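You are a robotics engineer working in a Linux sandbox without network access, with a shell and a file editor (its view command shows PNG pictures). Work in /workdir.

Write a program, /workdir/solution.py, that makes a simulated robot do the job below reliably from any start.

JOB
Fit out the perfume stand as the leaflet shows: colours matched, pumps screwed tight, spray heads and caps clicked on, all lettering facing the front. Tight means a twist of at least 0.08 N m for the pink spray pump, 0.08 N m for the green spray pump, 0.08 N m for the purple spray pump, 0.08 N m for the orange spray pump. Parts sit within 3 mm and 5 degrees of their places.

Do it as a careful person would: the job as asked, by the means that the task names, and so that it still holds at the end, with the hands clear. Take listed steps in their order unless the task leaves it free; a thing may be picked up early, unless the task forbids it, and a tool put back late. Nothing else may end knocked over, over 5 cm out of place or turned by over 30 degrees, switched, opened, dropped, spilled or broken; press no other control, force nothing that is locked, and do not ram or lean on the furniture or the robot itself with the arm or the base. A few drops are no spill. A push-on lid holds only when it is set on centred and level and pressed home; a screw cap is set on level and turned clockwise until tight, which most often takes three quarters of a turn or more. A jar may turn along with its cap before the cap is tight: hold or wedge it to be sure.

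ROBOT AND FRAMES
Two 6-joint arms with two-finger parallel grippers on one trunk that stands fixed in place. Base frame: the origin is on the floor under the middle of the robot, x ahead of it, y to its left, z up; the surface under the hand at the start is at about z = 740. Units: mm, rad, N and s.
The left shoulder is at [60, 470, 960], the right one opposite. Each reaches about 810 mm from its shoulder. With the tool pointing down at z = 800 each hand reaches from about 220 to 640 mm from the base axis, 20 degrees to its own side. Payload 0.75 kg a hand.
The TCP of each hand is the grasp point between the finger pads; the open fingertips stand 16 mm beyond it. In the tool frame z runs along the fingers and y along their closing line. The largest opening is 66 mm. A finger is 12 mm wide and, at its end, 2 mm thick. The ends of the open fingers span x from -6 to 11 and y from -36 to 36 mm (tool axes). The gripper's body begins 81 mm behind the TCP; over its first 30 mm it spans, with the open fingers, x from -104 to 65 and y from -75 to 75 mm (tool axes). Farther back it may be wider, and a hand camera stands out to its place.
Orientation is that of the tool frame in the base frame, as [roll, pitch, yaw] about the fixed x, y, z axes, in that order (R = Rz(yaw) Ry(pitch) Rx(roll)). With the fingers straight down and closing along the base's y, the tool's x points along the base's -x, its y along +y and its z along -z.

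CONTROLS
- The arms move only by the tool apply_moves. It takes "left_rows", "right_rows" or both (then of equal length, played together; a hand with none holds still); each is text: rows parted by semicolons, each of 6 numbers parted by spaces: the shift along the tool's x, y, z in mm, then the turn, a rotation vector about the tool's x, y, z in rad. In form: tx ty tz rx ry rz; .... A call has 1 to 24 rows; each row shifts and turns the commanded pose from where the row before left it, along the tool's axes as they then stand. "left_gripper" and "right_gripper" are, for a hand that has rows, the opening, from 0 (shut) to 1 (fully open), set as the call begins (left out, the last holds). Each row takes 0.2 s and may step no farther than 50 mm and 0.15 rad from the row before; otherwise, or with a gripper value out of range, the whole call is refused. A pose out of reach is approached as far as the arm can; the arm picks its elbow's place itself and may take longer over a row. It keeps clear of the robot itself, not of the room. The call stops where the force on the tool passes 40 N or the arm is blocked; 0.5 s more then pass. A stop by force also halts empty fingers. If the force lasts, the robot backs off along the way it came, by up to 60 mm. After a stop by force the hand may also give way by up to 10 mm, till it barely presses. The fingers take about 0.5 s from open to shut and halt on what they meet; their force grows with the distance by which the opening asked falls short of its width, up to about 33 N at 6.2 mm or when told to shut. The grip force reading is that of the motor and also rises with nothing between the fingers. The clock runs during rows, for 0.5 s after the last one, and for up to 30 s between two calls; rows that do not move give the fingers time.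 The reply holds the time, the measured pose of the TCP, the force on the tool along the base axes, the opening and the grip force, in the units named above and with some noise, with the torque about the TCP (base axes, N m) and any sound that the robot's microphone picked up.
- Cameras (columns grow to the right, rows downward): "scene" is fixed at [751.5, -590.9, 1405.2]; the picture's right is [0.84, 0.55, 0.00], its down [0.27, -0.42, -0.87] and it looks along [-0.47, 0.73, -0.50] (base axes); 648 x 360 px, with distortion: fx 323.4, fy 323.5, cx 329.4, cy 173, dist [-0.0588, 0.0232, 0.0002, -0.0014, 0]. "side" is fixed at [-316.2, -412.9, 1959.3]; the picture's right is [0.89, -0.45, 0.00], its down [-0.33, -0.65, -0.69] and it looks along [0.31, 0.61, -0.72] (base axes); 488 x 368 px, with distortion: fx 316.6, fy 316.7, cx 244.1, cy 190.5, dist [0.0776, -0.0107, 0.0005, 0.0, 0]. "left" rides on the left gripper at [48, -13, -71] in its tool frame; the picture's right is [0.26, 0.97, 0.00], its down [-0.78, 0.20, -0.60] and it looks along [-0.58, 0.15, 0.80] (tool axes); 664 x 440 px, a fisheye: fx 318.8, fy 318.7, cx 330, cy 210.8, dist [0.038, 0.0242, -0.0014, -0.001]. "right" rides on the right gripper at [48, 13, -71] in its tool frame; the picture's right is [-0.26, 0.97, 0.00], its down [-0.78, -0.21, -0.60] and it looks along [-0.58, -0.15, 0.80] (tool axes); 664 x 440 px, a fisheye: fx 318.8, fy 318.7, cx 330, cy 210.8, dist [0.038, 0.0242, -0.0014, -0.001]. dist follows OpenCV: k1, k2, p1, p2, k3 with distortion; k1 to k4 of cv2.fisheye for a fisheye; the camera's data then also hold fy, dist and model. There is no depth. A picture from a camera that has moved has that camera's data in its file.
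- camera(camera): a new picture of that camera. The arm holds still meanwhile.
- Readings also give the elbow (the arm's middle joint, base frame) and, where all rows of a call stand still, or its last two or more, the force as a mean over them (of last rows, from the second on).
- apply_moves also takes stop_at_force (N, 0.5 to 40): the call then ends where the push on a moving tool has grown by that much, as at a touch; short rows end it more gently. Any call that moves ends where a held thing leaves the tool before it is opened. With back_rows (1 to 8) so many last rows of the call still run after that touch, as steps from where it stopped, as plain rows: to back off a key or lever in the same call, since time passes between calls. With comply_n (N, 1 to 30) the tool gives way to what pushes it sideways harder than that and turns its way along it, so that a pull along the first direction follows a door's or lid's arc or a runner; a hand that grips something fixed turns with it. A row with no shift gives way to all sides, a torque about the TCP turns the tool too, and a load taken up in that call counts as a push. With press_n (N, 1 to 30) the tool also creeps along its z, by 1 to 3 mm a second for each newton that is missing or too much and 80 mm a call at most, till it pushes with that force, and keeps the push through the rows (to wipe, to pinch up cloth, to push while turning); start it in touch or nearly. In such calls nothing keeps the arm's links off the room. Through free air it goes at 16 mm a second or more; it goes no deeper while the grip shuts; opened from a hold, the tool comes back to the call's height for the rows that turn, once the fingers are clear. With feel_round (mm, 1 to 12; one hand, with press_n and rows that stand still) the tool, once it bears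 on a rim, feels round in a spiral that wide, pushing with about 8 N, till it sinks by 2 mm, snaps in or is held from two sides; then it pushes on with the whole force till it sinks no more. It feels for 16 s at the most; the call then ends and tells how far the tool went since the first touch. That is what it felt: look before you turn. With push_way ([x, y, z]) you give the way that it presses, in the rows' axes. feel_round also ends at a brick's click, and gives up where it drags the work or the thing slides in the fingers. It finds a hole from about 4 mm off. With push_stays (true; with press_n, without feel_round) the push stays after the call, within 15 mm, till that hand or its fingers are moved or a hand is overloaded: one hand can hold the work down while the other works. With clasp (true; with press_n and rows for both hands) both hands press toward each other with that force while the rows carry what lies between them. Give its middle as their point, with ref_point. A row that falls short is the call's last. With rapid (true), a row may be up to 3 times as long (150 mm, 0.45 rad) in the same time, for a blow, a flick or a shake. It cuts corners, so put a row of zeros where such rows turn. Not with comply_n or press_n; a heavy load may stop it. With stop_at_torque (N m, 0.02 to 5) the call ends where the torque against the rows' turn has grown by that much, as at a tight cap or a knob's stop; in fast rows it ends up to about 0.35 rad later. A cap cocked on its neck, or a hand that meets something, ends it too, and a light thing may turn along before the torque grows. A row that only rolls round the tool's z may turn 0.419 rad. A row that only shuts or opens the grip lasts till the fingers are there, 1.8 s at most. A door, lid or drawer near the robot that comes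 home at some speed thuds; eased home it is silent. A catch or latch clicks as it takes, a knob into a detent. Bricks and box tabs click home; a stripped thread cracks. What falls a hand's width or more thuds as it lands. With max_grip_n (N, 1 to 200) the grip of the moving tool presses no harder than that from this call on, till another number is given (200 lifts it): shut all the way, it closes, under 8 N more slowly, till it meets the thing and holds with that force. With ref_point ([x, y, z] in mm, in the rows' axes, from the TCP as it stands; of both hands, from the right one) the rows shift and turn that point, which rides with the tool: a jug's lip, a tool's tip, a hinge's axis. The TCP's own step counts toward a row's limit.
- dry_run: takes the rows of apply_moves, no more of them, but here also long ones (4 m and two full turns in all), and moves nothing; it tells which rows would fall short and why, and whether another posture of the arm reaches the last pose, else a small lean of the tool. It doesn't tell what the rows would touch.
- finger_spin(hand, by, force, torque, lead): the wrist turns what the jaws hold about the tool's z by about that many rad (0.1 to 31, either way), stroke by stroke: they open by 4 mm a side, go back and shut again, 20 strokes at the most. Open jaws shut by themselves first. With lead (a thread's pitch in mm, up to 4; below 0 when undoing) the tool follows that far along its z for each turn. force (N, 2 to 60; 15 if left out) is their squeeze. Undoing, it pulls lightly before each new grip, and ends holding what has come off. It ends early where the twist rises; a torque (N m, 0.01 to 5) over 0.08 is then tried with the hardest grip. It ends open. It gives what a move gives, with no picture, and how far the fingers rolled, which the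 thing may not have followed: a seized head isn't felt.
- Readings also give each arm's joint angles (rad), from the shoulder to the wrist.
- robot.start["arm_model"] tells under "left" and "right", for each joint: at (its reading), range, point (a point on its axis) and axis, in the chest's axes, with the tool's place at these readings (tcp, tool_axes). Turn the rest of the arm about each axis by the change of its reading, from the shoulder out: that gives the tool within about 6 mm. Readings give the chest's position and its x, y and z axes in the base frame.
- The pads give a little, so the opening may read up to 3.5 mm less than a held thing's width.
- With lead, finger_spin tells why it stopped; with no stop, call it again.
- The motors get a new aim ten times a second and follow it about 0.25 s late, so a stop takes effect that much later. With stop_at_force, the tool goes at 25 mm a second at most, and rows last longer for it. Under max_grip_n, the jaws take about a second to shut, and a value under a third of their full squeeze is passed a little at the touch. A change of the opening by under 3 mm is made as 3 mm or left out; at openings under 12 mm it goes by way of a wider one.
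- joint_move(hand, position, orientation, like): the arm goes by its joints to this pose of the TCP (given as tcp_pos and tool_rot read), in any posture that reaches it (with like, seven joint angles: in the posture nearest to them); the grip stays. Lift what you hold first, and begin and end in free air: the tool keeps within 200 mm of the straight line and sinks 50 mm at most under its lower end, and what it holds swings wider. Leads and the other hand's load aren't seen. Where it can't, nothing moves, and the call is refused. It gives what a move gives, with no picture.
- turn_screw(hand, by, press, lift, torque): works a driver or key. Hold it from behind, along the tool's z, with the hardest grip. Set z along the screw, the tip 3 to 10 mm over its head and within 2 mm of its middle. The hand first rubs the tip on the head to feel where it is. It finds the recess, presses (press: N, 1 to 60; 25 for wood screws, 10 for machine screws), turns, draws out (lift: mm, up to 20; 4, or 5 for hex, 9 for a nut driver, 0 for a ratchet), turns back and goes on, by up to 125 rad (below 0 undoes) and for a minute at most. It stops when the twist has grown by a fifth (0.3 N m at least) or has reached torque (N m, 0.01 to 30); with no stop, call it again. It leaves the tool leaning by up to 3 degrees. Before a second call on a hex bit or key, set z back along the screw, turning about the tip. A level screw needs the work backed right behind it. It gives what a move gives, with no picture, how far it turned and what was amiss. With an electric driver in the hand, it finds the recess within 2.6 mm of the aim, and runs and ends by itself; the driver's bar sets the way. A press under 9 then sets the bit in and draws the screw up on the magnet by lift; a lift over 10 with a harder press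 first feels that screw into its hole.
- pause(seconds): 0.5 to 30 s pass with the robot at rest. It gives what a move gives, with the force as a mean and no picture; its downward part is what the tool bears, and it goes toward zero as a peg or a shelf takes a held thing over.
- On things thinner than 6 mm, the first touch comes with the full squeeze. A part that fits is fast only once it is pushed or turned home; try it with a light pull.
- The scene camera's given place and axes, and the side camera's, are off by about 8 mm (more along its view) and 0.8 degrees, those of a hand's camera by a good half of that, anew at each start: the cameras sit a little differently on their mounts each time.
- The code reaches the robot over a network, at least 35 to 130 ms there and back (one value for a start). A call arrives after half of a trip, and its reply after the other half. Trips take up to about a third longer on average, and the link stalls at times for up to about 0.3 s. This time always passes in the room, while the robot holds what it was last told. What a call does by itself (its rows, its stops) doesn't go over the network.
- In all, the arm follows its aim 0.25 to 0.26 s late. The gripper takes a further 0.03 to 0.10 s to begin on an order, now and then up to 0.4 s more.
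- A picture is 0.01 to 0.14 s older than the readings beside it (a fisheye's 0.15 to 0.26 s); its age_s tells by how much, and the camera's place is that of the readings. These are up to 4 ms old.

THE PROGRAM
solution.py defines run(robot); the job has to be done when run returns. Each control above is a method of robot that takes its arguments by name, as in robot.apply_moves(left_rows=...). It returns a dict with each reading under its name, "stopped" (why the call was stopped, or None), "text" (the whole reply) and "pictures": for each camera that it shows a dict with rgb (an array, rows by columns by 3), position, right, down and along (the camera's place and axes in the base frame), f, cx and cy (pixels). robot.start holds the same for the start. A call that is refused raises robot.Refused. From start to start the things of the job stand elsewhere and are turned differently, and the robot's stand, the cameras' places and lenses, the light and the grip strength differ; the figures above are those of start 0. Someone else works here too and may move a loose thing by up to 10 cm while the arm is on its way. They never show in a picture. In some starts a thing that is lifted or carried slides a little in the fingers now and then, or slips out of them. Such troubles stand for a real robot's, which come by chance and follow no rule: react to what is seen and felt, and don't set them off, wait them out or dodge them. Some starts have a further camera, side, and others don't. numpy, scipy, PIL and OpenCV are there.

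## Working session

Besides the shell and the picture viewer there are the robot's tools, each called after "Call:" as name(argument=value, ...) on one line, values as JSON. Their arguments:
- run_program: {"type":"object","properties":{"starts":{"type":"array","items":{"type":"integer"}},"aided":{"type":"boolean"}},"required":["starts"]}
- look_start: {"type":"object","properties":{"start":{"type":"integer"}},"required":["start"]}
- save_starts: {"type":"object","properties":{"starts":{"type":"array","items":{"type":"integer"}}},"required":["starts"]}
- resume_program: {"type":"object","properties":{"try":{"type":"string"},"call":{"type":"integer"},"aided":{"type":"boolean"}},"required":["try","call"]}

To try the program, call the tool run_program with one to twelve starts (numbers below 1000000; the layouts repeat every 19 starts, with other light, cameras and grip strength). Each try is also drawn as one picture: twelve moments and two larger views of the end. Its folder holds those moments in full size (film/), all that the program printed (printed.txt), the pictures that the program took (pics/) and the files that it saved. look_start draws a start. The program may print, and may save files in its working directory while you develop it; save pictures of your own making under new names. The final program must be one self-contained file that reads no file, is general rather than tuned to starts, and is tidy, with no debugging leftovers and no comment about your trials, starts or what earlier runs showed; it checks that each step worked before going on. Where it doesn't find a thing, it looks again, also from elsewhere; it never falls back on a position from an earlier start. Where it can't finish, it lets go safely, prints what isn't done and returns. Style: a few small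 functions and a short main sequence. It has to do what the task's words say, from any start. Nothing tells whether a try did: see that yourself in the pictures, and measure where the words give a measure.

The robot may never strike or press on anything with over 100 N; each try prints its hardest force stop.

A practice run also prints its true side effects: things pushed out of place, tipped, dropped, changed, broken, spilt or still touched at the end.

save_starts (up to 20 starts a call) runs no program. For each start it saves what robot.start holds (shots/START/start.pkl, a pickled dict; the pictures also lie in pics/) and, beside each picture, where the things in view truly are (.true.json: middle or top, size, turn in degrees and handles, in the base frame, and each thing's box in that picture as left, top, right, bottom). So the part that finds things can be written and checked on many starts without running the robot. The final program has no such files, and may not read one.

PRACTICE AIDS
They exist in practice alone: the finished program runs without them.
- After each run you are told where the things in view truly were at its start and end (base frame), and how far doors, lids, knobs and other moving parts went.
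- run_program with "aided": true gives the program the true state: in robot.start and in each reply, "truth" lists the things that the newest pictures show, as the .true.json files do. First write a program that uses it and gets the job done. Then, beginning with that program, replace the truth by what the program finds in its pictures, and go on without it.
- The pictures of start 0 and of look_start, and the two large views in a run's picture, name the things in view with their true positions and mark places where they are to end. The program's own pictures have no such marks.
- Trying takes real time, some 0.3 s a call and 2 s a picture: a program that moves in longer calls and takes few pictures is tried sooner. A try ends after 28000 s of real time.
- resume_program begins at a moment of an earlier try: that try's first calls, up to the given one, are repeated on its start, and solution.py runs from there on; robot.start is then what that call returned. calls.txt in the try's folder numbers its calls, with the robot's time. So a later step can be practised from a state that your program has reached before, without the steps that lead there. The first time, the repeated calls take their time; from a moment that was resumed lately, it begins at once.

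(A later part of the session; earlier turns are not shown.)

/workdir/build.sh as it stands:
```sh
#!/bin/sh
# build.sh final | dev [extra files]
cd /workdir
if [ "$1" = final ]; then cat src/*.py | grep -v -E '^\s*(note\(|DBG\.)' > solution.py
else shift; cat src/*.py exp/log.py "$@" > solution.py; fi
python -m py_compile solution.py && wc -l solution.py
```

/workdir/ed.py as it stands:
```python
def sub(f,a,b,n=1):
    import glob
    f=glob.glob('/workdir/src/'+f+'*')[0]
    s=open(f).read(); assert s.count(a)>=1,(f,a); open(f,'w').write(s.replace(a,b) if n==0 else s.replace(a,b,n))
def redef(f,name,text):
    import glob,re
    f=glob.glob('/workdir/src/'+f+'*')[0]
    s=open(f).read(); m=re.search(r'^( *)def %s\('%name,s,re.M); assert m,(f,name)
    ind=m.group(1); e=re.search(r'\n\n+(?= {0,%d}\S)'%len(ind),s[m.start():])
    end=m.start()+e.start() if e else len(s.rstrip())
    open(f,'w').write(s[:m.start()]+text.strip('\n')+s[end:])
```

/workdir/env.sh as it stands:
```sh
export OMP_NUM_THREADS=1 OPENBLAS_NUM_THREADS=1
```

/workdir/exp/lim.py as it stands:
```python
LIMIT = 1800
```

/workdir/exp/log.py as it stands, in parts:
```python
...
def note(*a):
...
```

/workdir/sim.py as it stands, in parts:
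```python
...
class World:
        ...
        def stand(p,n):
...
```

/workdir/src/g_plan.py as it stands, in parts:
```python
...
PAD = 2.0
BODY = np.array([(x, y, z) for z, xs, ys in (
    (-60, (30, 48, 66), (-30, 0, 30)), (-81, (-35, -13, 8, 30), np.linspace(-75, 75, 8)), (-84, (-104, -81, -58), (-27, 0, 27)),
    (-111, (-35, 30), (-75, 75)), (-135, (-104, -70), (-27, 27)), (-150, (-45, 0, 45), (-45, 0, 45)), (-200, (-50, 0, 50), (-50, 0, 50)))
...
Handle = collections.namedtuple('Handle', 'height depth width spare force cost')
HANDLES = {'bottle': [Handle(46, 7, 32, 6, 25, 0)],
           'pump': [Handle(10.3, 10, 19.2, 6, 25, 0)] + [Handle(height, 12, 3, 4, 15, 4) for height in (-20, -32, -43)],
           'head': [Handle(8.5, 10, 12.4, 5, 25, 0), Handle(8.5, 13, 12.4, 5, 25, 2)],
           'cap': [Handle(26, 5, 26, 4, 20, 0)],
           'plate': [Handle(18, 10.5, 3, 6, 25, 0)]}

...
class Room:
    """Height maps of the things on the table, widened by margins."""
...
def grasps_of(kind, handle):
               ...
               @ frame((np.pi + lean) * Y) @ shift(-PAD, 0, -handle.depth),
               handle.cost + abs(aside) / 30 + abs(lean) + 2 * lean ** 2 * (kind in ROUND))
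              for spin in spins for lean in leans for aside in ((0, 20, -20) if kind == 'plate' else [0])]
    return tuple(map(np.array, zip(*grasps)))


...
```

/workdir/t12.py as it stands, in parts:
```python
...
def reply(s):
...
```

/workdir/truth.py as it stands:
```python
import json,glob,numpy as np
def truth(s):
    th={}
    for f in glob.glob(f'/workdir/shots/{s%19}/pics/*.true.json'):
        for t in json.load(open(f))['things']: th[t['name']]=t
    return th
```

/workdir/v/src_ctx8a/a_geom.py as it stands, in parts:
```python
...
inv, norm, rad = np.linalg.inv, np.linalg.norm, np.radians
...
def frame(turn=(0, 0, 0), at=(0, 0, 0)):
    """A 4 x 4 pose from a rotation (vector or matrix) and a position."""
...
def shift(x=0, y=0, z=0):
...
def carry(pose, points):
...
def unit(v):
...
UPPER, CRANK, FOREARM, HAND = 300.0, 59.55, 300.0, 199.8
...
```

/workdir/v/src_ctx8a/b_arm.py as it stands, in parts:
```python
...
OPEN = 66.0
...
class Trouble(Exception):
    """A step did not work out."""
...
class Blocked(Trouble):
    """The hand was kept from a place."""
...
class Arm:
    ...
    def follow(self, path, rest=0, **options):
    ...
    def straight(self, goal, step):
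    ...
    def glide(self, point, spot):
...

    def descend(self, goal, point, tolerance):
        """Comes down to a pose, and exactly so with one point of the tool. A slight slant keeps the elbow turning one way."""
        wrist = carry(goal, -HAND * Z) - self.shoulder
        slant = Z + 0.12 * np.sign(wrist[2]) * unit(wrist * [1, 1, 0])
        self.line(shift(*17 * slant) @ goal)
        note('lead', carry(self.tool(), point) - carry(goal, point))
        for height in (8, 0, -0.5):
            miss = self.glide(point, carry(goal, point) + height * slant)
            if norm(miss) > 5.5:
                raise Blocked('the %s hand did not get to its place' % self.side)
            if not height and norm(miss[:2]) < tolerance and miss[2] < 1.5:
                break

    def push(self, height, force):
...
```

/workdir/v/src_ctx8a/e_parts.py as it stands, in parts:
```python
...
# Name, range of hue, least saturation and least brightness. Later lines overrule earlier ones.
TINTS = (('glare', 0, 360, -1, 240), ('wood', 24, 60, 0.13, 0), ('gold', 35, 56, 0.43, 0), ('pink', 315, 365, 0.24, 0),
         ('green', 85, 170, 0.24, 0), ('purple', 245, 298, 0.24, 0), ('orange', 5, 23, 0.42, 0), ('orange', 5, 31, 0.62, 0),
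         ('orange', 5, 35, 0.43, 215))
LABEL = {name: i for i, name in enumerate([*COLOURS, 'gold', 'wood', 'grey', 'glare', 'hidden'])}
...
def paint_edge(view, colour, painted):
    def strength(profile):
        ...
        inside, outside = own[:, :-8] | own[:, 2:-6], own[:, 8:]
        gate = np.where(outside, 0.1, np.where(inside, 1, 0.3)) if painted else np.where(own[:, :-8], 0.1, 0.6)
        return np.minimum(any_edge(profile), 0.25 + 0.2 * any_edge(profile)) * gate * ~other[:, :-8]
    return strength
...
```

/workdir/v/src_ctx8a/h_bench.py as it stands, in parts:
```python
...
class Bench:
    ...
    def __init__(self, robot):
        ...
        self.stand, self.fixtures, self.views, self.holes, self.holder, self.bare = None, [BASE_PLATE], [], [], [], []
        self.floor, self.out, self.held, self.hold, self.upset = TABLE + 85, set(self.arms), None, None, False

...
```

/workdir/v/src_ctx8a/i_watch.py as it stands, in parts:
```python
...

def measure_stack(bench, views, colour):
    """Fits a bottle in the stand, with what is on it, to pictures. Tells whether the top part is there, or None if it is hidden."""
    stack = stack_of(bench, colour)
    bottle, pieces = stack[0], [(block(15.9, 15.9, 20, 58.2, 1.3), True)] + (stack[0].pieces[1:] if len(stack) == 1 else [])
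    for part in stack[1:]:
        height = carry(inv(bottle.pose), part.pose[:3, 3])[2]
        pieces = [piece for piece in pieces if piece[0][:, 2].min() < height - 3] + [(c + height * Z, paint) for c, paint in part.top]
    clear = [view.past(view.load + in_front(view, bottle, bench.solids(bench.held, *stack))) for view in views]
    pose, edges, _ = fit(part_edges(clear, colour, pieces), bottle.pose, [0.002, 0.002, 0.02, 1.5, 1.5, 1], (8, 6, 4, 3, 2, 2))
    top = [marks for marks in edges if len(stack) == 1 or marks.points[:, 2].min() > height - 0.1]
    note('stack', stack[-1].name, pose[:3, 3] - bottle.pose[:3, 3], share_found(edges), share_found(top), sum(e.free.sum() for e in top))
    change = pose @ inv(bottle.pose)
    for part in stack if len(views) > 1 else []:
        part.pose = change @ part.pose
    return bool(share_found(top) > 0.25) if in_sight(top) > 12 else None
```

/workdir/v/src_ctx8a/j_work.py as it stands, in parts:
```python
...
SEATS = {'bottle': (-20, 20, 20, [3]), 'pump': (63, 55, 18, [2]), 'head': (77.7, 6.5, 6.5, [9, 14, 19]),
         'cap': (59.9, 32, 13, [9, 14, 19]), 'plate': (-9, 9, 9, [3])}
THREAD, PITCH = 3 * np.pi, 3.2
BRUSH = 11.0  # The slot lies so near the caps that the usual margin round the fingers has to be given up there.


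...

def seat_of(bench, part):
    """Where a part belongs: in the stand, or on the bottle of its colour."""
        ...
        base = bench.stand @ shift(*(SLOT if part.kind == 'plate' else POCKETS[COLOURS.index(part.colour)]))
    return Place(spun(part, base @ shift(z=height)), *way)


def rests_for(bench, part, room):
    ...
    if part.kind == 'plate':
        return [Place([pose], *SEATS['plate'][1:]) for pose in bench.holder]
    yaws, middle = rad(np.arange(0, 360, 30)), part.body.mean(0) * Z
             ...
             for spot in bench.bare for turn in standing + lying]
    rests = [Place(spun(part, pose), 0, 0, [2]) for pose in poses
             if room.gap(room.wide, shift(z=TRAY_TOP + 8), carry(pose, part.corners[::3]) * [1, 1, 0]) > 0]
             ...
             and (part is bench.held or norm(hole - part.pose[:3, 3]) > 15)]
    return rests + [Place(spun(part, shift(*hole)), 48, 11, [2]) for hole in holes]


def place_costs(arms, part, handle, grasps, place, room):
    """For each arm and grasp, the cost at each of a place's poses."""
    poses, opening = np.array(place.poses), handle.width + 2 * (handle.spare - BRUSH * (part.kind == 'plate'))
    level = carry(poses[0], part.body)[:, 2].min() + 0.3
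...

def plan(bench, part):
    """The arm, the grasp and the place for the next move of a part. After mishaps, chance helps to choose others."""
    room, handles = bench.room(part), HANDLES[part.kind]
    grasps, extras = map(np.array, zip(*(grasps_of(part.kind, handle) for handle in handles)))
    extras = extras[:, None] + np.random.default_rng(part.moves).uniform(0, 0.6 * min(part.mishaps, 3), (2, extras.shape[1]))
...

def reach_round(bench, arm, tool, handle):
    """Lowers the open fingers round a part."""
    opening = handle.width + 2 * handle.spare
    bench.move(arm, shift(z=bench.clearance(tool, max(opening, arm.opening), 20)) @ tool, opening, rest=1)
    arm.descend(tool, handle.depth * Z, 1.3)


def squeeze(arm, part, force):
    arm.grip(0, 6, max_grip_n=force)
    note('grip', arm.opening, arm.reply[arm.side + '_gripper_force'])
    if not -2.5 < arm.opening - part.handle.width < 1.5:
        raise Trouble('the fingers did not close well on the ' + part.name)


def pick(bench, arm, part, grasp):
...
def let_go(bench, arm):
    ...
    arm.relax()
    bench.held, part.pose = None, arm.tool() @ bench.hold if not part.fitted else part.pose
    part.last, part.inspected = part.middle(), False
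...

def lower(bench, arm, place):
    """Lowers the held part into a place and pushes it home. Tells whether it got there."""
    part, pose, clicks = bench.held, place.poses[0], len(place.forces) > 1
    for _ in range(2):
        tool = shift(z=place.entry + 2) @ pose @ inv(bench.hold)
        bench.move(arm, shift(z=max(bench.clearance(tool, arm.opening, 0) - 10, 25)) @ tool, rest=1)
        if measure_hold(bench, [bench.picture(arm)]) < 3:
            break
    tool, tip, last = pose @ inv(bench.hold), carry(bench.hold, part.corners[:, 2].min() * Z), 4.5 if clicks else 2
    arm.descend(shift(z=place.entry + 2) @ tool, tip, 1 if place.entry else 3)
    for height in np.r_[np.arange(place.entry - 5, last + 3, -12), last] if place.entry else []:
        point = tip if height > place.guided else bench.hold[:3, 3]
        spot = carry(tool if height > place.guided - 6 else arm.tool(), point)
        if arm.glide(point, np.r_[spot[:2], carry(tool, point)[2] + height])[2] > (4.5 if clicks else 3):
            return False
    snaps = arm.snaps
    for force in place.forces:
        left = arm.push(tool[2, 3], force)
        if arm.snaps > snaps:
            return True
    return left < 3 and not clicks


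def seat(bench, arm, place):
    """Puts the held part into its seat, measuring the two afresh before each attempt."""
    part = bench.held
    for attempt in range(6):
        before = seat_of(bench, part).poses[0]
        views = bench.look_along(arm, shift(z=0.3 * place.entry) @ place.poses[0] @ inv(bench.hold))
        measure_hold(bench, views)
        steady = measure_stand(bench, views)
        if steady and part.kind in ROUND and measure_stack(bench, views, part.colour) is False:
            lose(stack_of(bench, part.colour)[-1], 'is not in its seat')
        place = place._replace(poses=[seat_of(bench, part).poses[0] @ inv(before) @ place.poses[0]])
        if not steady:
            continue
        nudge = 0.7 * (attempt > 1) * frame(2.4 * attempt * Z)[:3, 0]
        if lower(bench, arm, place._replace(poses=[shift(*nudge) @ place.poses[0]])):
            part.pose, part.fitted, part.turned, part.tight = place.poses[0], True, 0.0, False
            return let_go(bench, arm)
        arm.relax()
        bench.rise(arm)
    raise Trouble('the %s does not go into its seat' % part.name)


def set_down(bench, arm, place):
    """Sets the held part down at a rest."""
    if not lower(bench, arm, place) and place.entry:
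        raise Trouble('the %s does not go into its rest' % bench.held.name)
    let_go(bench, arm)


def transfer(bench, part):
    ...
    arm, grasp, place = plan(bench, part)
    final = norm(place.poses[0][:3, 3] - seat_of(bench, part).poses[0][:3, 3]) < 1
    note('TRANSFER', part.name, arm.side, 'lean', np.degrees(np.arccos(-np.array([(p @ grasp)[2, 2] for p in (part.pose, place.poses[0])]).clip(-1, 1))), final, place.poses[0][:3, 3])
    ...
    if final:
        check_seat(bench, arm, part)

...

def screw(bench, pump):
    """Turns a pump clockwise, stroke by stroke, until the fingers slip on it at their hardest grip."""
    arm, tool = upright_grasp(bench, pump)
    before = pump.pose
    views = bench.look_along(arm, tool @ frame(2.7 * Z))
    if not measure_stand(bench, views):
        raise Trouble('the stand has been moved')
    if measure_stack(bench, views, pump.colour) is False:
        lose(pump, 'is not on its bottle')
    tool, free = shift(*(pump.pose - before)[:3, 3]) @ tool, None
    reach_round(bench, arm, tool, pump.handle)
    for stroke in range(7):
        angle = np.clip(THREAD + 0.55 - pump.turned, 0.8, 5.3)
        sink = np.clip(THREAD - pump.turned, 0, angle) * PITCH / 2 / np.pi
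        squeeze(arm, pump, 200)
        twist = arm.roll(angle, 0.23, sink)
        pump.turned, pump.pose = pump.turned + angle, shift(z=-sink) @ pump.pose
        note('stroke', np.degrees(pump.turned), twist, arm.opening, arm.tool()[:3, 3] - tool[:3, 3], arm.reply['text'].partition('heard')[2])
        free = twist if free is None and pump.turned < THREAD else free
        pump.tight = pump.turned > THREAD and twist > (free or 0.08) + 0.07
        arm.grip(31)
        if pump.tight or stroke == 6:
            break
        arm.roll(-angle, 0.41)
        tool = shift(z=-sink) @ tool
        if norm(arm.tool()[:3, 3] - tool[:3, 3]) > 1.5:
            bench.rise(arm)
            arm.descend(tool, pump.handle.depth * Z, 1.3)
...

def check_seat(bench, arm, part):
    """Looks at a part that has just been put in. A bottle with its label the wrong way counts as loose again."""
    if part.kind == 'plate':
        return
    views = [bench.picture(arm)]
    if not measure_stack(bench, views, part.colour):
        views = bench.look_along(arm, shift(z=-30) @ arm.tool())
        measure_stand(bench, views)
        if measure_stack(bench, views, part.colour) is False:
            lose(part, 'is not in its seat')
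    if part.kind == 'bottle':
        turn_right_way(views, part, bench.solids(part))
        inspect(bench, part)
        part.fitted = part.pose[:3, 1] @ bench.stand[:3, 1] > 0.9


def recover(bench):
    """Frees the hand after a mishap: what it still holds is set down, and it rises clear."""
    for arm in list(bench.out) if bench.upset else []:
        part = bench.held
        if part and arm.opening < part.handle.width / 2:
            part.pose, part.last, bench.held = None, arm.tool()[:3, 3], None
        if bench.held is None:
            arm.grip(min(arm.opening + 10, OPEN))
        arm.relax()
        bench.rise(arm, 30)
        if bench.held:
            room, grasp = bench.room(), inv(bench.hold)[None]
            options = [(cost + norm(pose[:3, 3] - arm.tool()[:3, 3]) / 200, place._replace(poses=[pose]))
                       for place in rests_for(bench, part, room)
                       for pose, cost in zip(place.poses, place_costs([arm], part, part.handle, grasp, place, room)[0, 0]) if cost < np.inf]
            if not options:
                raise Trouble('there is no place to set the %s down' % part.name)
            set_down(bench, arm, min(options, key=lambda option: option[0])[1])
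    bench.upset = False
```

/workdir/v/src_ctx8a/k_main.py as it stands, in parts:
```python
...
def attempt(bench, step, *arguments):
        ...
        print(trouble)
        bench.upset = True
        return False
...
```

```bash
cd /workdir && . ./env.sh && cat > e1.py <<'E'
from ed import *
# arm
redef('b_','descend','''
    def descend(self, goal, point, tolerance):
        """Comes down to a pose, most exactly with one point of the tool, and gives the miss there."""
        wrist = carry(goal, -HAND * Z) - self.shoulder
        slant = Z + 0.12 * np.sign(wrist[2]) * unit(wrist * [1, 1, 0])  # This keeps the elbow turning one way.
        self.line(shift(*17 * slant) @ goal)
        note('lead', carry(self.tool(), point) - carry(goal, point))
        for height in (8, 0, -0.5):
            miss = self.glide(point, carry(goal, point) + height * slant)
            if miss[2] > 7.5 or not height and norm(miss[:2]) < tolerance and miss[2] < 1.5:
                break
        return miss + height * slant
''')
# labels
sub('e_',"TINTS = (('glare', 0, 360, -1, 240), ('wood', 24, 60, 0.13, 0), ('gold', 35, 56, 0.43, 0), ('pink', 315, 365, 0.24, 0),\n         ('green', 85, 170, 0.24, 0), ('purple', 245, 298, 0.24, 0), ('orange', 5, 23, 0.42, 0), ('orange', 5, 31, 0.62, 0),\n         ('orange', 5, 35, 0.43, 215))",
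 "TINTS = (('glare', 0, 360, -1, 240), ('glare', 170, 350, 0.09, 200), ('wood', 24, 60, 0.13, 0), ('gold', 35, 56, 0.43, 0),\n         ('pink', 315, 365, 0.24, 0), ('green', 85, 170, 0.24, 0), ('purple', 245, 298, 0.24, 0),\n         ('orange', 5, 23, 0.42, 0), ('orange', 5, 31, 0.62, 0), ('orange', 5, 35, 0.43, 215))")
sub('e_',"""        gate = np.where(outside, 0.1, np.where(inside, 1, 0.3)) if painted else np.where(own[:, :-8], 0.1, 0.6)
""","""        shining = (labels[:, :-8] == LABEL['glare']) & (labels[:, 8:] != LABEL['glare'])
        gate = np.select([outside, inside, shining], [0.1, 1, 0.7], 0.3) if painted else np.where(own[:, :-8], 0.1, 0.6)
""")
# handles
sub('g_',"""[Handle(10.3, 10, 19.2, 6, 25, 0)] + [Handle(height""","""[Handle(12, 10, 19.2, 6, 25, 0), Handle(14, 10, 19.2, 6, 25, 0.4)]
           + [Handle(height""")
sub('g_',"'plate': [Handle(18, 10.5, 3, 6, 25, 0)]}","'plate': [Handle(18.5, 12.3, 3, 4, 25, 0)]}\nPLATE_ASIDE = 40")
sub('g_',"handle.cost + abs(aside) / 30 + abs(lean)","handle.cost + abs(lean)")
sub('g_',"((0, 20, -20) if kind == 'plate' else [0])","((PLATE_ASIDE, -PLATE_ASIDE) if kind == 'plate' else [0])")
sub('g_',"(-60, (30, 48, 66), (-30, 0, 30))","(-60, (30, 48, 66), (-22, 0, 22))")
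# watch
redef('i_','measure_stack','''
def measure_stack(bench, views, colour):
    """Fits a bottle in the stand, with what is on it, to pictures. Tells whether the top part is there, or None if it is hidden."""
    stack = stack_of(bench, colour)
    bottle, pieces = stack[0], [(block(15.9, 15.9, 20, 58.2, 1.3), True)] + (stack[0].pieces[1:] if len(stack) == 1 else [])
    for part in stack[1:]:
        height = carry(inv(bottle.pose), part.pose[:3, 3])[2]
        pieces = [piece for piece in pieces if piece[0][:, 2].min() < height - 3] + [(c + height * Z, paint) for c, paint in part.top]
    clear = [view.past(view.load + in_front(view, bottle, bench.solids(bench.held, *stack))) for view in views]
    pose, edges, _ = fit(part_edges(clear, colour, pieces), bottle.pose, [0.002, 0.002, 0.02, 1.5, 1.5, 1], (8, 6, 4, 3, 2, 2))
    top = [marks for marks in edges if len(stack) == 1 or marks.points[:, 2].min() > height - 0.1]
    note('stack', stack[-1].name, pose[:3, 3] - bottle.pose[:3, 3], share_found(edges), share_found(top), sum(e.free.sum() for e in top))
    change = pose @ inv(bottle.pose)
    for part in stack if len(views) == 2 else []:
        part.pose = change @ part.pose
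    return bool(share_found(top) > 0.25) if in_sight(top) > 12 else None


def confirm_stack(bench, arm, views, colour):
    """Measures a stack. Its top part counts as lost if it is not locked on and further pictures do not show it either."""
    top = stack_of(bench, colour)[-1]
    if measure_stack(bench, views, colour) is False and (top.kind == 'bottle' or not top.done()):
        if not measure_stack(bench, bench.circle(arm, top.middle(), STATIONS[1::2]), colour):
            lose(top, 'is not in its seat')


def check_plate(bench, views, plate):
    """A name plate that is not down in its slot at both ends counts as loose again."""
    clear = [view.past(in_front(view, plate, bench.solids(plate))) for view in views]
    tries = [plate.pose @ frame(tilt * Y, 60 * abs(tilt) * Z) for tilt in (0, 0.075, -0.075)]
    fits = [fit(part_edges(clear, plate.colour, plate.top), pose, [0.002, 0.002, 0.01, 1, 1, 0.7], (5, 3, 2)) for pose in tries]
    shares = np.array([share_found(edges, 40) for _, edges, _ in fits])
    note('plate', shares, [f[0][:3, 3] - t[:3, 3] for f, t in zip(fits, tries)], in_sight(fits[0][1]), resemblance(clear, plate, fits[0][0]))
    if shares.max() < 0.15:
        lose(plate, 'is not in its slot')
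    if shares.max() > shares[0] + 0.2:
        plate.pose, plate.fitted = fits[shares.argmax()][0], False
''')
sub('h_',"self.floor, self.out, self.held, self.hold, self.upset = TABLE + 85, set(self.arms), None, None, False","self.floor, self.out, self.held, self.hold, self.upsets = TABLE + 85, set(self.arms), None, None, 0")
sub('k_',"bench.upset = True","bench.upsets += 1")
# work
sub('j_',"""'plate': (-9, 9, 9, [3])}
THREAD, PITCH = 3 * np.pi, 3.2
BRUSH = 11.0  # The slot lies so near the caps that the usual margin round the fingers has to be given up there.
""","""'plate': (-9, 27.7, 0, [3])}
THREAD, PITCH, TIGHT = 3 * np.pi, 3.2, 0.15
PLATE_TIP = rad(11)
BRUSH = 9.0  # The slot lies so near the caps that the usual margin round the hand has to be given up there.
""")
sub('j_','''def seat_of(bench, part):''','''def tipping(side):
    """The name plate goes in corner first. It is held near its upper end, and pivots there until it is level."""
    pivot = shift(side * PLATE_ASIDE, 0, HANDLES['plate'][0].height)
    return pivot @ frame(-side * PLATE_TIP * Y) @ inv(pivot)


def place_at(part, pose, *way):
    return Place([pose @ tipping(side) for side in (1, -1)] if part.kind == 'plate' else spun(part, pose), *way)


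def seat_of(bench, part):''')
sub('j_',"return Place(spun(part, base @ shift(z=height)), *way)","return place_at(part, base @ shift(z=height), *way)")
sub('j_',"return [Place([pose], *SEATS['plate'][1:]) for pose in bench.holder]","return [place_at(part, pose, *SEATS['plate'][1:]) for pose in bench.holder]")
sub('j_',"rests = [Place(spun(part, pose), 0, 0, [2])","rests = [place_at(part, pose, 0, 0, [2])")
sub('j_',"[Place(spun(part, shift(*hole)), 48, 11, [2])","[place_at(part, shift(*hole), 48, 11, [2])")
sub('j_',"handle.width + 2 * (handle.spare - BRUSH * (part.kind == 'plate'))","handle.width + 2 * handle.spare")
sub('j_',"""    room, handles = bench.room(part), HANDLES[part.kind]
""","""    handles, back = HANDLES[part.kind], BRUSH * bench.stand[:3, 1] * (part.kind == 'plate')
    room = Room(bench.floor, bench.furniture() + [solid + back for solid in bench.solids(part)])
""")
redef('j_','reach_round','''
def reach_round(bench, arm, tool, handle):
    """Lowers the open fingers round a part."""
    opening = handle.width + 2 * handle.spare
    bench.move(arm, shift(z=bench.clearance(tool, max(opening, arm.opening), 20)) @ tool, opening, rest=1)
    for _ in range(4):
        miss = arm.descend(tool, handle.depth * Z, 1.3)
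        if norm(miss[:2]) < 2.5 and abs(miss[2]) < 2.2:
            return
        if miss[2] > 7.5:
            break
        bench.rise(arm, 30)
    raise Blocked('the %s hand did not get to its place' % arm.side)
''')
sub('j_',"bench.held, part.pose = None, arm.tool() @ bench.hold if not part.fitted else part.pose","bench.held, part.pose = None, part.pose if part.fitted else arm.tool() @ bench.hold")
redef('j_','lower','''
def lower(bench, arm, place):
    """Lowers the held part into a place and pushes it home. Gives its pose there, or None."""
    part, pose = bench.held, place.poses[0]
    for _ in range(2):
        tool = shift(z=place.entry + 2) @ pose @ inv(bench.hold)
        bench.move(arm, shift(z=max(bench.clearance(tool, arm.opening, 0) - 10, 25)) @ tool, rest=1)
        if measure_hold(bench, [bench.picture(arm)]) < 3:
            break
    heights, tool = carry(pose, part.corners)[:, 2], pose @ inv(bench.hold)
    tip = carry(bench.hold, part.corners[heights < heights.min() + 0.5].mean(0))
    miss = arm.descend(shift(z=place.entry + 2) @ tool, tip, 1 if place.entry else 3)
    if miss[2] > 7.5 or place.entry and norm(miss[:2]) > 2.5:
        return None
    return slot_in(bench, arm, place) if part.kind == 'plate' else press_in(bench, arm, place, tip)


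def press_in(bench, arm, place, tip):
    """Goes straight on down. A pump that is nearly home is never drawn back, as it would take its bottle along."""
    pose, clicks, snaps = place.poses[0], len(place.forces) > 1, arm.snaps
    tool, last, home = pose @ inv(bench.hold), 4.5 if clicks else 2, 16 if bench.held.kind == 'pump' else 3
    for height in np.r_[np.arange(place.entry - 5, last + 3, -12), last] if place.entry else []:
        point = tip if height > place.guided else bench.hold[:3, 3]
        spot = carry(tool if height > place.guided - 6 else arm.tool(), point)
        short = arm.glide(point, np.r_[spot[:2], carry(tool, point)[2] + height])[2]
        if arm.snaps == snaps and short > (4.5 if clicks else 3) and height + short > home:
            return None
    for force in place.forces:
        left = arm.push(tool[2, 3], force)
        if arm.snaps > snaps or not clicks and left < home:
            return pose


def slot_in(bench, arm, place):
    """Wags the name plate's low corner down into the slot, feels that it is in, and levels the plate against the slot's end."""
    pose, side = place.poses[0], np.sign(place.poses[0][2, 0])
    tool, grip, ahead = pose @ inv(bench.hold), bench.held.handle.depth * Z, -side * unit(pose[:3, 0] * [1, 1, 0])
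    path = arm.straight(shift(*(place.entry - 14) * Z + ahead) @ tool, 1)
    path[:, 5] += 0.016 * np.arcsin(np.sin(np.linspace(0, 4 * np.pi, len(path) + 1)[1:]))
    arm.follow(path)
    note('wagged', carry(arm.tool(), grip) - carry(tool, grip))
    twists = [arm.roll(angle, 0.025) for angle in (0.04, -0.08, 0.04)]
    note('twists', twists)
    if twists[0] - twists[1] < 0.12:
        return None
    for height, press in ((11, 3.5), (3, 2.5)):
        arm.glide(grip, carry(tool, grip) + height * Z + press * ahead)
    if arm.push(tool[2, 3], place.forces[0]) < 4:
        bench.hold = inv(arm.tool()) @ pose @ inv(tipping(side))
        return arm.tool() @ bench.hold
''')
redef('j_','seat','''
def seat(bench, arm, place):
    """Puts the held part into its seat, measuring the two afresh before each attempt."""
    part = bench.held
    for attempt in range(8):
        before = seat_of(bench, part).poses[0]
        views = bench.look_along(arm, shift(z=0.3 * place.entry) @ place.poses[0] @ inv(bench.hold))
        measure_hold(bench, views)
        steady = measure_stand(bench, views)
        if steady and part.kind in ROUND:
            confirm_stack(bench, arm, views, part.colour)
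        place = place._replace(poses=[seat_of(bench, part).poses[0] @ inv(before) @ place.poses[0]])
        if not steady:
            continue
        nudge = 0.35 * np.sqrt(attempt) * (attempt > 1) * frame(2.4 * attempt * Z)[:3, 0]
        pose = lower(bench, arm, place._replace(poses=[shift(*nudge) @ place.poses[0]]))
        if pose is not None:
            part.pose, part.fitted, part.turned, part.tight = shift(*-nudge) @ pose, True, 0.0, False
            return let_go(bench, arm)
        arm.relax()
        bench.rise(arm)
    raise Trouble('the %s does not go into its seat' % part.name)
''')
redef('j_','set_down','''
def set_down(bench, arm, place):
    """Sets the held part down at a rest."""
    if lower(bench, arm, place) is None and (place.entry or arm.tool()[2, 3] > (place.poses[0] @ inv(bench.hold))[2, 3] + 8):
        raise Trouble('the %s does not go into its rest' % bench.held.name)
    let_go(bench, arm)
''')
sub('j_',"final = norm(place.poses[0][:3, 3] - seat_of(bench, part).poses[0][:3, 3]) < 1","final = any(np.allclose(place.poses[0], pose) for pose in seat_of(bench, part).poses)")
redef('j_','screw','''
def screw(bench, pump):
    """Turns a pump clockwise, stroke by stroke, until the fingers slip on it at their hardest grip."""
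    arm, tool = upright_grasp(bench, pump)
    before = pump.pose
    views = bench.look_along(arm, tool @ frame(2.7 * Z))
    if not measure_stand(bench, views):
        raise Trouble('the stand has been moved')
    confirm_stack(bench, arm, views, pump.colour)
    tool = shift(*(pump.pose - before)[:3, 3]) @ tool @ shift(-PAD * (THREAD < pump.turned < THREAD + 1.5))
    reach_round(bench, arm, tool, pump.handle)
    while True:
        angle = min(THREAD + 0.55 - pump.turned if pump.turned < THREAD else 0.7 * (pump.turned - THREAD), 5.3)
        sink = np.clip(THREAD - pump.turned, 0, angle) * PITCH / 2 / np.pi
        squeeze(arm, pump, 200)
        twist = arm.roll(angle, 0.23 if angle > 2 else 0.1, sink)
        pump.turned, pump.pose, tool = pump.turned + angle, shift(z=-sink) @ pump.pose, shift(z=-sink) @ tool
        note('stroke', np.degrees(pump.turned), twist, arm.opening, arm.tool()[:3, 3] - tool[:3, 3], arm.reply['text'].partition('heard')[2])
        pump.tight = pump.turned > THREAD and twist > TIGHT
        arm.grip(31)
        if pump.turned > THREAD:
            return bench.rise(arm, 45)
        arm.roll(-angle, 0.41)
        if norm(arm.tool()[:3, 3] - tool[:3, 3]) > 1.5:
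            bench.rise(arm)
            reach_round(bench, arm, tool, pump.handle)
''')
redef('j_','check_seat','''
def check_seat(bench, arm, part):
    """Looks at a part that has gone in without a click. A bottle with its label the wrong way counts as loose again."""
    if part.kind == 'plate':
        views = bench.look_along(arm, shift(z=-30, y=0) @ arm.tool())
        measure_stand(bench, views)
        check_plate(bench, views, part)
    if part.kind == 'bottle':
        views = [bench.picture(arm)]
        if not measure_stack(bench, views, part.colour):
            views = bench.look_along(arm, shift(z=-30) @ arm.tool())
            measure_stand(bench, views)
            confirm_stack(bench, arm, views, part.colour)
        turn_right_way(views, part, bench.solids(part))
        inspect(bench, part)
        part.fitted = part.pose[:3, 1] @ bench.stand[:3, 1] > 0.9
'''.replace('shift(z=-30, y=0)','shift(z=-30)'))
redef('j_','recover','''
def recover(bench):
    """Frees the hand after a mishap: what it still holds is set down, and it rises clear."""
    for arm in list(bench.out) if bench.upsets else []:
        part = bench.held
        if part and arm.opening < part.handle.width / 2:
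            part.pose, part.last, bench.held = None, arm.tool()[:3, 3], None
        if bench.held is None:
            arm.grip(min(arm.opening + 10, OPEN))
        arm.relax()
        bench.rise(arm, 30)
        if bench.held:
            room, grasp, chance = bench.room(), inv(bench.hold)[None], np.random.default_rng(bench.upsets)
            options = [(cost + norm(pose[:3, 3] - arm.tool()[:3, 3]) / 200 + (bench.upsets - 1) * chance.uniform(), place._replace(poses=[pose]))
                       for place in rests_for(bench, part, room)
                       for pose, cost in zip(place.poses, place_costs([arm], part, part.handle, grasp, place, room)[0, 0]) if cost < np.inf]
            if not options:
                raise Trouble('there is no place to set the %s down' % part.name)
            set_down(bench, arm, min(options, key=lambda option: option[0])[1])
    bench.upsets = 0
''')
E
python e1.py && ./build.sh dev exp/lim.py && cat sim.py
```

```text
1836 solution.py
# crude stand-in world with a renderer, for offline checks of the logic
import glob,sys,pickle,os,shutil
from truth import truth
exec(''.join(open(f).read() for f in sorted(glob.glob('/workdir/src/*.py'))+['/workdir/exp/log.py']))
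NAMES={'bottle':'%s perfume bottle','pump':'%s spray pump','head':'%s spray head','cap':'%s perfume cap','plate':'name plate%.0s'}
HEIGHT={'bottle':(0,70),'pump':(-48,27),'head':(0,14),'cap':(0,39.4),'plate':(0,22)}
RGB={'pink':(215,80,130),'green':(50,150,70),'purple':(110,60,170),'orange':(220,95,30),'gold':(200,160,60)}
def faces(c): return np.unique(ConvexHull(c).equations.round(4),axis=0).astype(np.float32)
FACES={k:[faces(c[::2] if len(c)>100 and 0 else c) for c,_ in v] for k,v in PIECES.items()}
class Refused(Exception): pass
class World:
    Refused=Refused
    def __init__(s,n,mishaps=False):
        s.start=st=pickle.load(open(f'/workdir/shots/{n%19}/start.pkl','rb'));st['text']='';T=truth(n);s.rng=np.random.default_rng(n);s.t=0;s.mishaps=mishaps
        s.arms={h:Arm(s,h) for h in('left','right')}
        s.cmd={h:read_pose(st,h) for h in s.arms};s.op={h:66. for h in s.arms};s.held=None;s.force=0;s.twist=0
        t=T['tester stand'];s.stand=frame(rad(t['yaw'])*Z,(*t['centre'][:2],770));s.parts={}
        g=T['green spray pump'];G=frame(rad(g['yaw']+90)*Z,(*g['centre'][:2],0))
        T['orange perfume cap']=dict(centre=carry(G,(-75,135,767.7)),yaw=0,tilt=0);T['orange spray head']=dict(centre=carry(G,(-140,90,755)),yaw=0,tilt=0)
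        for k in STEPS:
            for c in COLOURS if k!='plate' else ['gold']:
                t=T[NAMES[k]%c];p=Part(k,c);p.pose=frame(rad(t['yaw'])*Z,t['centre'])@frame(rad(t['tilt'])*X)@frame(s.rng.integers(4)*np.pi/2*Z*(t['tilt']>5))@shift(z=-sum(HEIGHT[k])/2);p.snapped=False;s.parts[k,c]=p
        for f in glob.glob('/workdir/v/det_*.pkl'):
            if int(f.split('start')[1][:-4])%19==n%19:
                for name,P in pickle.load(open(f,'rb'))['poses'].items():
                    c,k=name.split()
                    if P is not None and P[2,2]<.5 and k!='head':
                        p=s.parts[k,c];az=np.arctan2(P[1,2],P[0,2]);p.pose=frame((az+np.pi/2)*Z,P[:3,3])@frame(rad(100 if k=='pump' else 90)*X)@frame(s.rng.integers(4)*np.pi/2*Z)
        P=s.parts['plate','gold'].pose
        s.fix=[(carry(G,block(15,89,740,801)+[0,67.5,0]),(150,150,150)),(carry(G,block(90,95,740,748)+[-70,67.5,0]),(120,125,130)),(carry(P,block(66,9,-9,8)),(140,140,140))]
        s.holes=[carry(G,(0,45*i,801)) for i in range(4)];s.holder=P
        foot=shift(s.stand[0,3]+200,s.stand[1,3]);s.leaflet=[carry(foot, block(70 - 0.18 * z, 235, TABLE, TABLE + z + 15) + (64 + 0.18 * z) * X) for z in range(0, 300, 15)]
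        s.inside=None;s.rays={};s.warned=set()
    def warn(s,*a):
        if a[:2] not in s.warned: note('!!SIM',*a)
        s.warned.add(a[:2])
    def floor_for(s,p):
        """lowest z of the part's origin here"""
        o=p.pose[:3,3];low=(carry(p.pose,p.corners)-o)[:,2].min();up=p.pose[2,2]>.98;seat=None
        if p.kind in('bottle','plate'):
            spots=[s.stand@shift(*q) for q in (POCKETS if p.kind=='bottle' else [SLOT])]+([s.holder@shift(z=9)] if p.kind=='plate' else [])
            for q in spots:
                d=carry(inv(q),carry(p.pose,np.zeros(3)))
                if up and abs(d[1])<1.5 and abs(d[0])<2: return q[2,3]+SEATS[p.kind][0],q@shift(z=SEATS[p.kind][0])
        else:
            b=s.parts['bottle',p.colour].pose
            if up and norm((o-b[:3,3])[:2])<2 and b[2,2]>.9:
                h={'pump':63-4.8*min(p.turned/THREAD,1),'head':77.7+6.5*(not p.snapped),'cap':59.9+1.5*(not p.snapped)}[p.kind]
                return b[2,3]+h,b@shift(z=h)
            if up and norm((o-b[:3,3])[:2])<12 and b[2,2]>.9: return b[2,3]+SEATS[p.kind][0]+SEATS[p.kind][1],None
            for q in s.holes:
                if up and p.kind=='pump' and norm((o-q)[:2])<3: return 801,shift(*q)
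        d=carry(inv(s.stand),o)
        if abs(d[0])<120 and abs(d[1])<42: return 770-low,None
        for c,_ in s.fix:
            if outside([c],np.array([[o[0],o[1],744]]))[0]<0: return c[:,2].max()-low,None
        return 740-low,None
    def drop(s):
        h,p,hold=s.held;s.held=None
        if s.inside is not None and p.pose[2,3]<s.inside[1]: p.pose[:2,3]=s.inside[0][:2,3]
        s.inside=None;z,seat=s.floor_for(p)
        if p.pose[2,3]-z>4: s.warn('fell',p.name,p.pose[2,3]-z)
        ang=np.degrees(np.arccos(p.pose[2,2].clip(-1,1)))
        if ang<15: p.pose=frame(yaw_of(p.pose)*Z,p.pose[:3,3])
        p.pose[2,3]=z
        if seat is not None: p.pose[:3,3]=seat[:3,3]
        if seat is not None and p.kind in('bottle','plate'): p.pose=seat@frame(np.round(yaw_of(inv(seat)@p.pose)/np.pi*2)*np.pi/2*Z)
    def apply_moves(s,**k):
        text='';stopped=None;s.t+=.5
        for h,a in s.arms.items():
            if h+'_rows' not in k: continue
            rows=k[h+'_rows'].split(';');assert 1<=len(rows)<=24;s.t+=.2*len(rows)
            if h+'_gripper' in k:
                w=k[h+'_gripper']*66;assert 0<=w<=66.001;T=a.tool()
                if w<s.op[h] and not(s.held and s.held[0]==h):
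                    for p,H in [(p,H) for p in s.parts.values() for H in HANDLES[p.kind]]:
                        c=carry(inv(T)@p.pose,H.height*Z)
                        if abs(c[1])<s.op[h]/2 and abs(c[0]-PAD)<(25 if p.kind=='plate' else 8) and abs(c[2]-H.depth)<6 and w<H.width:
                            note('   sim grasp',p.name,c-[PAD,0,H.depth]);s.seated=s.floor_for(p)[1] is not None and p.kind=='pump' and p.pose[2,3]>803
                            p.handle=H;s.held=h,p,shift(y=-c[1])@inv(T)@p.pose;w=H.width-.6;break
                elif s.held and s.held[0]==h:
                    if w>s.held[1].handle.width: s.drop()
                    else: w=s.op[h]
                s.op[h]=w
            for row in rows:
                v=np.array(row.split(),float);assert norm(v[:3])<=50 and (norm(v[3:])<=.15 or (abs(v[5])<=.419 and not v[3:5].any())),row
                s.cmd[h]=s.cmd[h]@frame(v[3:],v[:3]);aim=inverse(a.shoulder,s.cmd[h])
                if np.isnan(aim).any() or not within_limits(aim,-.12): s.warn('limits',str(np.round(aim,1)));s.cmd[h]=a.tool();continue
                a.joints=a.outcome([aim+s.rng.normal(0,.0004,6)]);s.force=0
                if s.held and s.held[0]==h:
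                    _,p,hold=s.held
                    if s.seated and abs(v[5])>.05 and not v[3:5].any():
                        p.turned+=v[5];s.twist=.21 if p.turned>THREAD else .08;p.pose[2,3]=s.floor_for(p)[0];s.held=h,p,inv(a.tool())@p.pose;continue
                    was=p.pose;p.pose=a.tool()@hold;z,seat=s.floor_for(p)
                    if seat is None and s.inside is not None and p.pose[2,3]<s.inside[1]: q=p.pose;p.pose=s.inside[0].copy();z,seat=s.floor_for(p);p.pose=q
                    s.inside=None if seat is None else (seat,seat[2,3]+(SEATS[p.kind][1] if p.kind!='head' else 2.5))
                    pen=z-p.pose[2,3]
                    if pen>0:
                        pre=a.preload(a.joints,1);give=(a.tool()@hold)[2,3]-(a.tool(a.joints+pre)@hold)[2,3];s.force=pen/give
                        if s.force>12 and seat is not None and p.kind in('head','cap') and not p.snapped: p.snapped=True;text='heard: snap';z-={'head':6.5,'cap':1.5}[p.kind];pen=max(z-p.pose[2,3],0)
                        if s.force>30: s.warn('force',p.name,s.force)
                        a.joints=a.joints-pre*pen/give;p.pose=a.tool()@hold
                    if s.mishaps and not s.seated and p.pose[2,3]-z>30 and s.rng.random()<.004:
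                        s.held=None;p.pose=frame(s.rng.uniform(0,6)*Z,p.pose[:3,3])@frame(np.pi/2*X*(p.kind!='plate'));p.pose[2,3]=s.floor_for(p)[0];s.op[h]=0;stopped='the held thing left the tool';note('   sim slip',p.name,p.pose[:3,3]);break
                T=a.tool();pts=carry(T,np.vstack([finger_points(s.op[h]),BODY]))
                if pts[:,2].min()<740: s.warn('table',str(int(s.t)),pts[:,2].min())
                for p in s.parts.values():
                    if (not s.held or p is not s.held[1]) and norm(p.middle()-T[:3,3])<200:
                        for name,q in (('finger',pts),)+((('load',carry(s.held[1].pose,s.held[1].corners)),) if s.held and s.held[1].colour!=p.colour else ()):
                            l=carry(inv(p.pose),q);l=l[norm(l,axis=1)<90]
                            if len(l):
                                d=min((l@f[:,:3].T+f[:,3]).max(1).min() for f in FACES[p.kind])
                                if d<-.8: s.warn(name+' hits',p.name,d)
        r={'stopped':stopped,'time':s.t,'text':text}
        for h,a in s.arms.items():
            P=a.tool();r[h+'_tcp_pos']=P[:3,3];r[h+'_tool_rot']=Rotation.from_matrix(P[:3,:3]).as_euler('xyz');r[h+'_opening']=s.op[h];r[h+'_gripper_force']=0;r[h+'_contact_force']=[0,0,s.force];r[h+'_wrist_torque']=[0,0,s.twist]
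        return r
    def camera(s,camera):
        a=s.arms[camera];a.opening=s.op[camera];pic=dict(s.start['pictures'][camera]);v=View.__new__(View);_view_init(v,a,pic);H,W=pic['rgb'].shape[:2];K=2
        if camera not in s.rays: s.rays[camera]=(v.ray((np.stack(np.meshgrid(np.arange(W*K),np.arange(H*K)),-1)+.5)/K-.5)@v.eye[:3,:3]).astype(np.float32)
        R=s.rays[camera];img=np.empty((H*K,W*K,3),np.float32);img[:]=(205,175,125);dep=np.full((H*K,W*K),1e9,np.float32)
        def solid(pose,corners,F,shade):
            M=inv(pose)@v.eye;c=carry(inv(M),corners)
            if (c[:,2]<=0).all(): return
            px=v.lens(np.vstack([c,(c+c[::-1])/2,(c+np.roll(c,1,0))/2,(c+np.roll(c,2,0))/2,(c+np.roll(c,4,0))/2]))*K;lo=np.clip(px.min(0)-14,0,(W*K,H*K)).astype(int);hi=np.clip(px.max(0)+14,0,(W*K,H*K)).astype(int)
            if (hi<=lo).any(): return
            sl=np.s_[lo[1]:hi[1],lo[0]:hi[0]];d=R[sl]@M[:3,:3].T.astype(np.float32);o=M[:3,3].astype(np.float32);h=F[:,:3]@o+F[:,3]
            tin=np.zeros(d.shape[:2],np.float32);tout=np.full(d.shape[:2],1e9,np.float32);face=np.zeros(d.shape[:2],int)
            for i,f in enumerate(F):
                dn=d@f[:3]
                with np.errstate(all='ignore'): t=-h[i]/dn
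                if h[i]>0: t=np.where(dn<0,t,1e9);face[t>tin]=i;tin=np.maximum(tin,t)
                else: tout=np.minimum(tout,np.where(dn>0,t,1e9))
            m=(tin<tout)&(tin<dep[sl])&(tin<1e8)
            n=F[face[m],:3];col=shade(o+d[m]*tin[m][:,None],n)*(.78+.22*(n@pose[:3,:3].T)@[.3,.35,.89])[:,None]
            img[sl][m]=col;dep[sl][m]=tin[m]
        def stand(p,n):
            hole=(n[:,2]>.9)&((abs((p[:,0]+114)%57-28.5)<16.5)&(abs(p[:,1]-11)<16.5)&(abs(p[:,0])<110)|(abs(p[:,0])<60.4)&(abs(p[:,1]+29)<1.6))
            return np.where(hole[:,None],50,150)*np.ones(3)
        c=block(120,42.5,-30,0);solid(s.stand,c,faces(c),stand)
        for c,col in s.fix: solid(np.eye(4),c,faces(c),lambda p,n:np.tile(col,(len(p),1)))
        for P in s.parts.values():
            def shade(p,n):
                col=np.tile(np.array(RGB[P.colour] if painted else (225,225,225),float),(len(p),1))
                if P.kind=='bottle': col[(n[:,1]<-.9)&(p[:,2]>35)&(p[:,2]<55)&(abs(p[:,0])<13)]=230
                if P.kind in('cap','head'): col[(n[:,2]<-.9)&(norm(p[:,:2],axis=1)<HANDLES[P.kind][0].width*.3)]*=.4
                if P.kind=='plate': col[(n[:,1]<-.9)&(p[:,2]>10)&(p[:,2]<17)&(p[:,0]%7<3)]*=.4
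                return col
            for (c,painted),F in zip(P.pieces,FACES[P.kind]): solid(P.pose,c,F,shade)
        for fg in fingers(s.op[camera]):
            c=np.vstack(fg[:2]);solid(a.tool(),c,faces(c),lambda p,n:np.full((len(p),3),40))
        pic['rgb']=(cv2.resize(img,(W,H),interpolation=cv2.INTER_AREA)+s.rng.normal(0,2,(H,W,1))).clip(0,255).astype('u1');s.t+=.1
        return {'pictures':{camera:pic}}
    def verdict(s):
        bad=[]
        for (k,c),p in s.parts.items():
            i=0 if k=='plate' else COLOURS.index(c);goal=s.stand@shift(*(SLOT-9*Z if k=='plate' else POCKETS[i]+Z*{'bottle':-20,'pump':38.2,'head':57.7,'cap':39.9}[k]))
            d=inv(goal)@p.pose
            if norm(d[:3,3])>1 or (k in('bottle','plate') and d[0,0]<.99): bad.append((p.name,d[:3,3].round(1)))
        return bad
def quick_survey(bench):
    w=WORLD;bench.stand=w.stand.copy();bench.fixtures+=w.leaflet;bench.views=[v for a in bench.arms for v in bench.overview(a,1000)];bench.bare=bare_table(bench.views)
    for k,p in bench.parts.items():
        p.pose=shift(*w.rng.normal(0,.7,3))@w.parts[k].pose;p.last=p.middle()
        if p.kind=='bottle': p.pose=p.alike()[w.rng.integers(4)]
        p.evidence=expectation(p);turn_right_way(bench.views,p,bench.solids(p))
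    add_holders(bench);bench.floor=TABLE
if __name__=='__main__':
    for n in map(int,sys.argv[2:]):
        DEV.update(views=[],log=[],calls=0,path='/workdir/v/sim%d'%n);shutil.rmtree(DEV['path'],ignore_errors=True);os.makedirs(DEV['path'])
        WORLD=World(n,'m' in sys.argv[1]);t0=time.time()
        if 'q' in sys.argv[1]: _survey=quick_survey
        run(WORLD);print(n,'calls',DEV['calls'],'views',len(DEV['views']),'sim s',round(WORLD.t),'cpu',round(time.time()-t0),'BAD',WORLD.verdict(),'WARN',WORLD.warned,flush=True)
```

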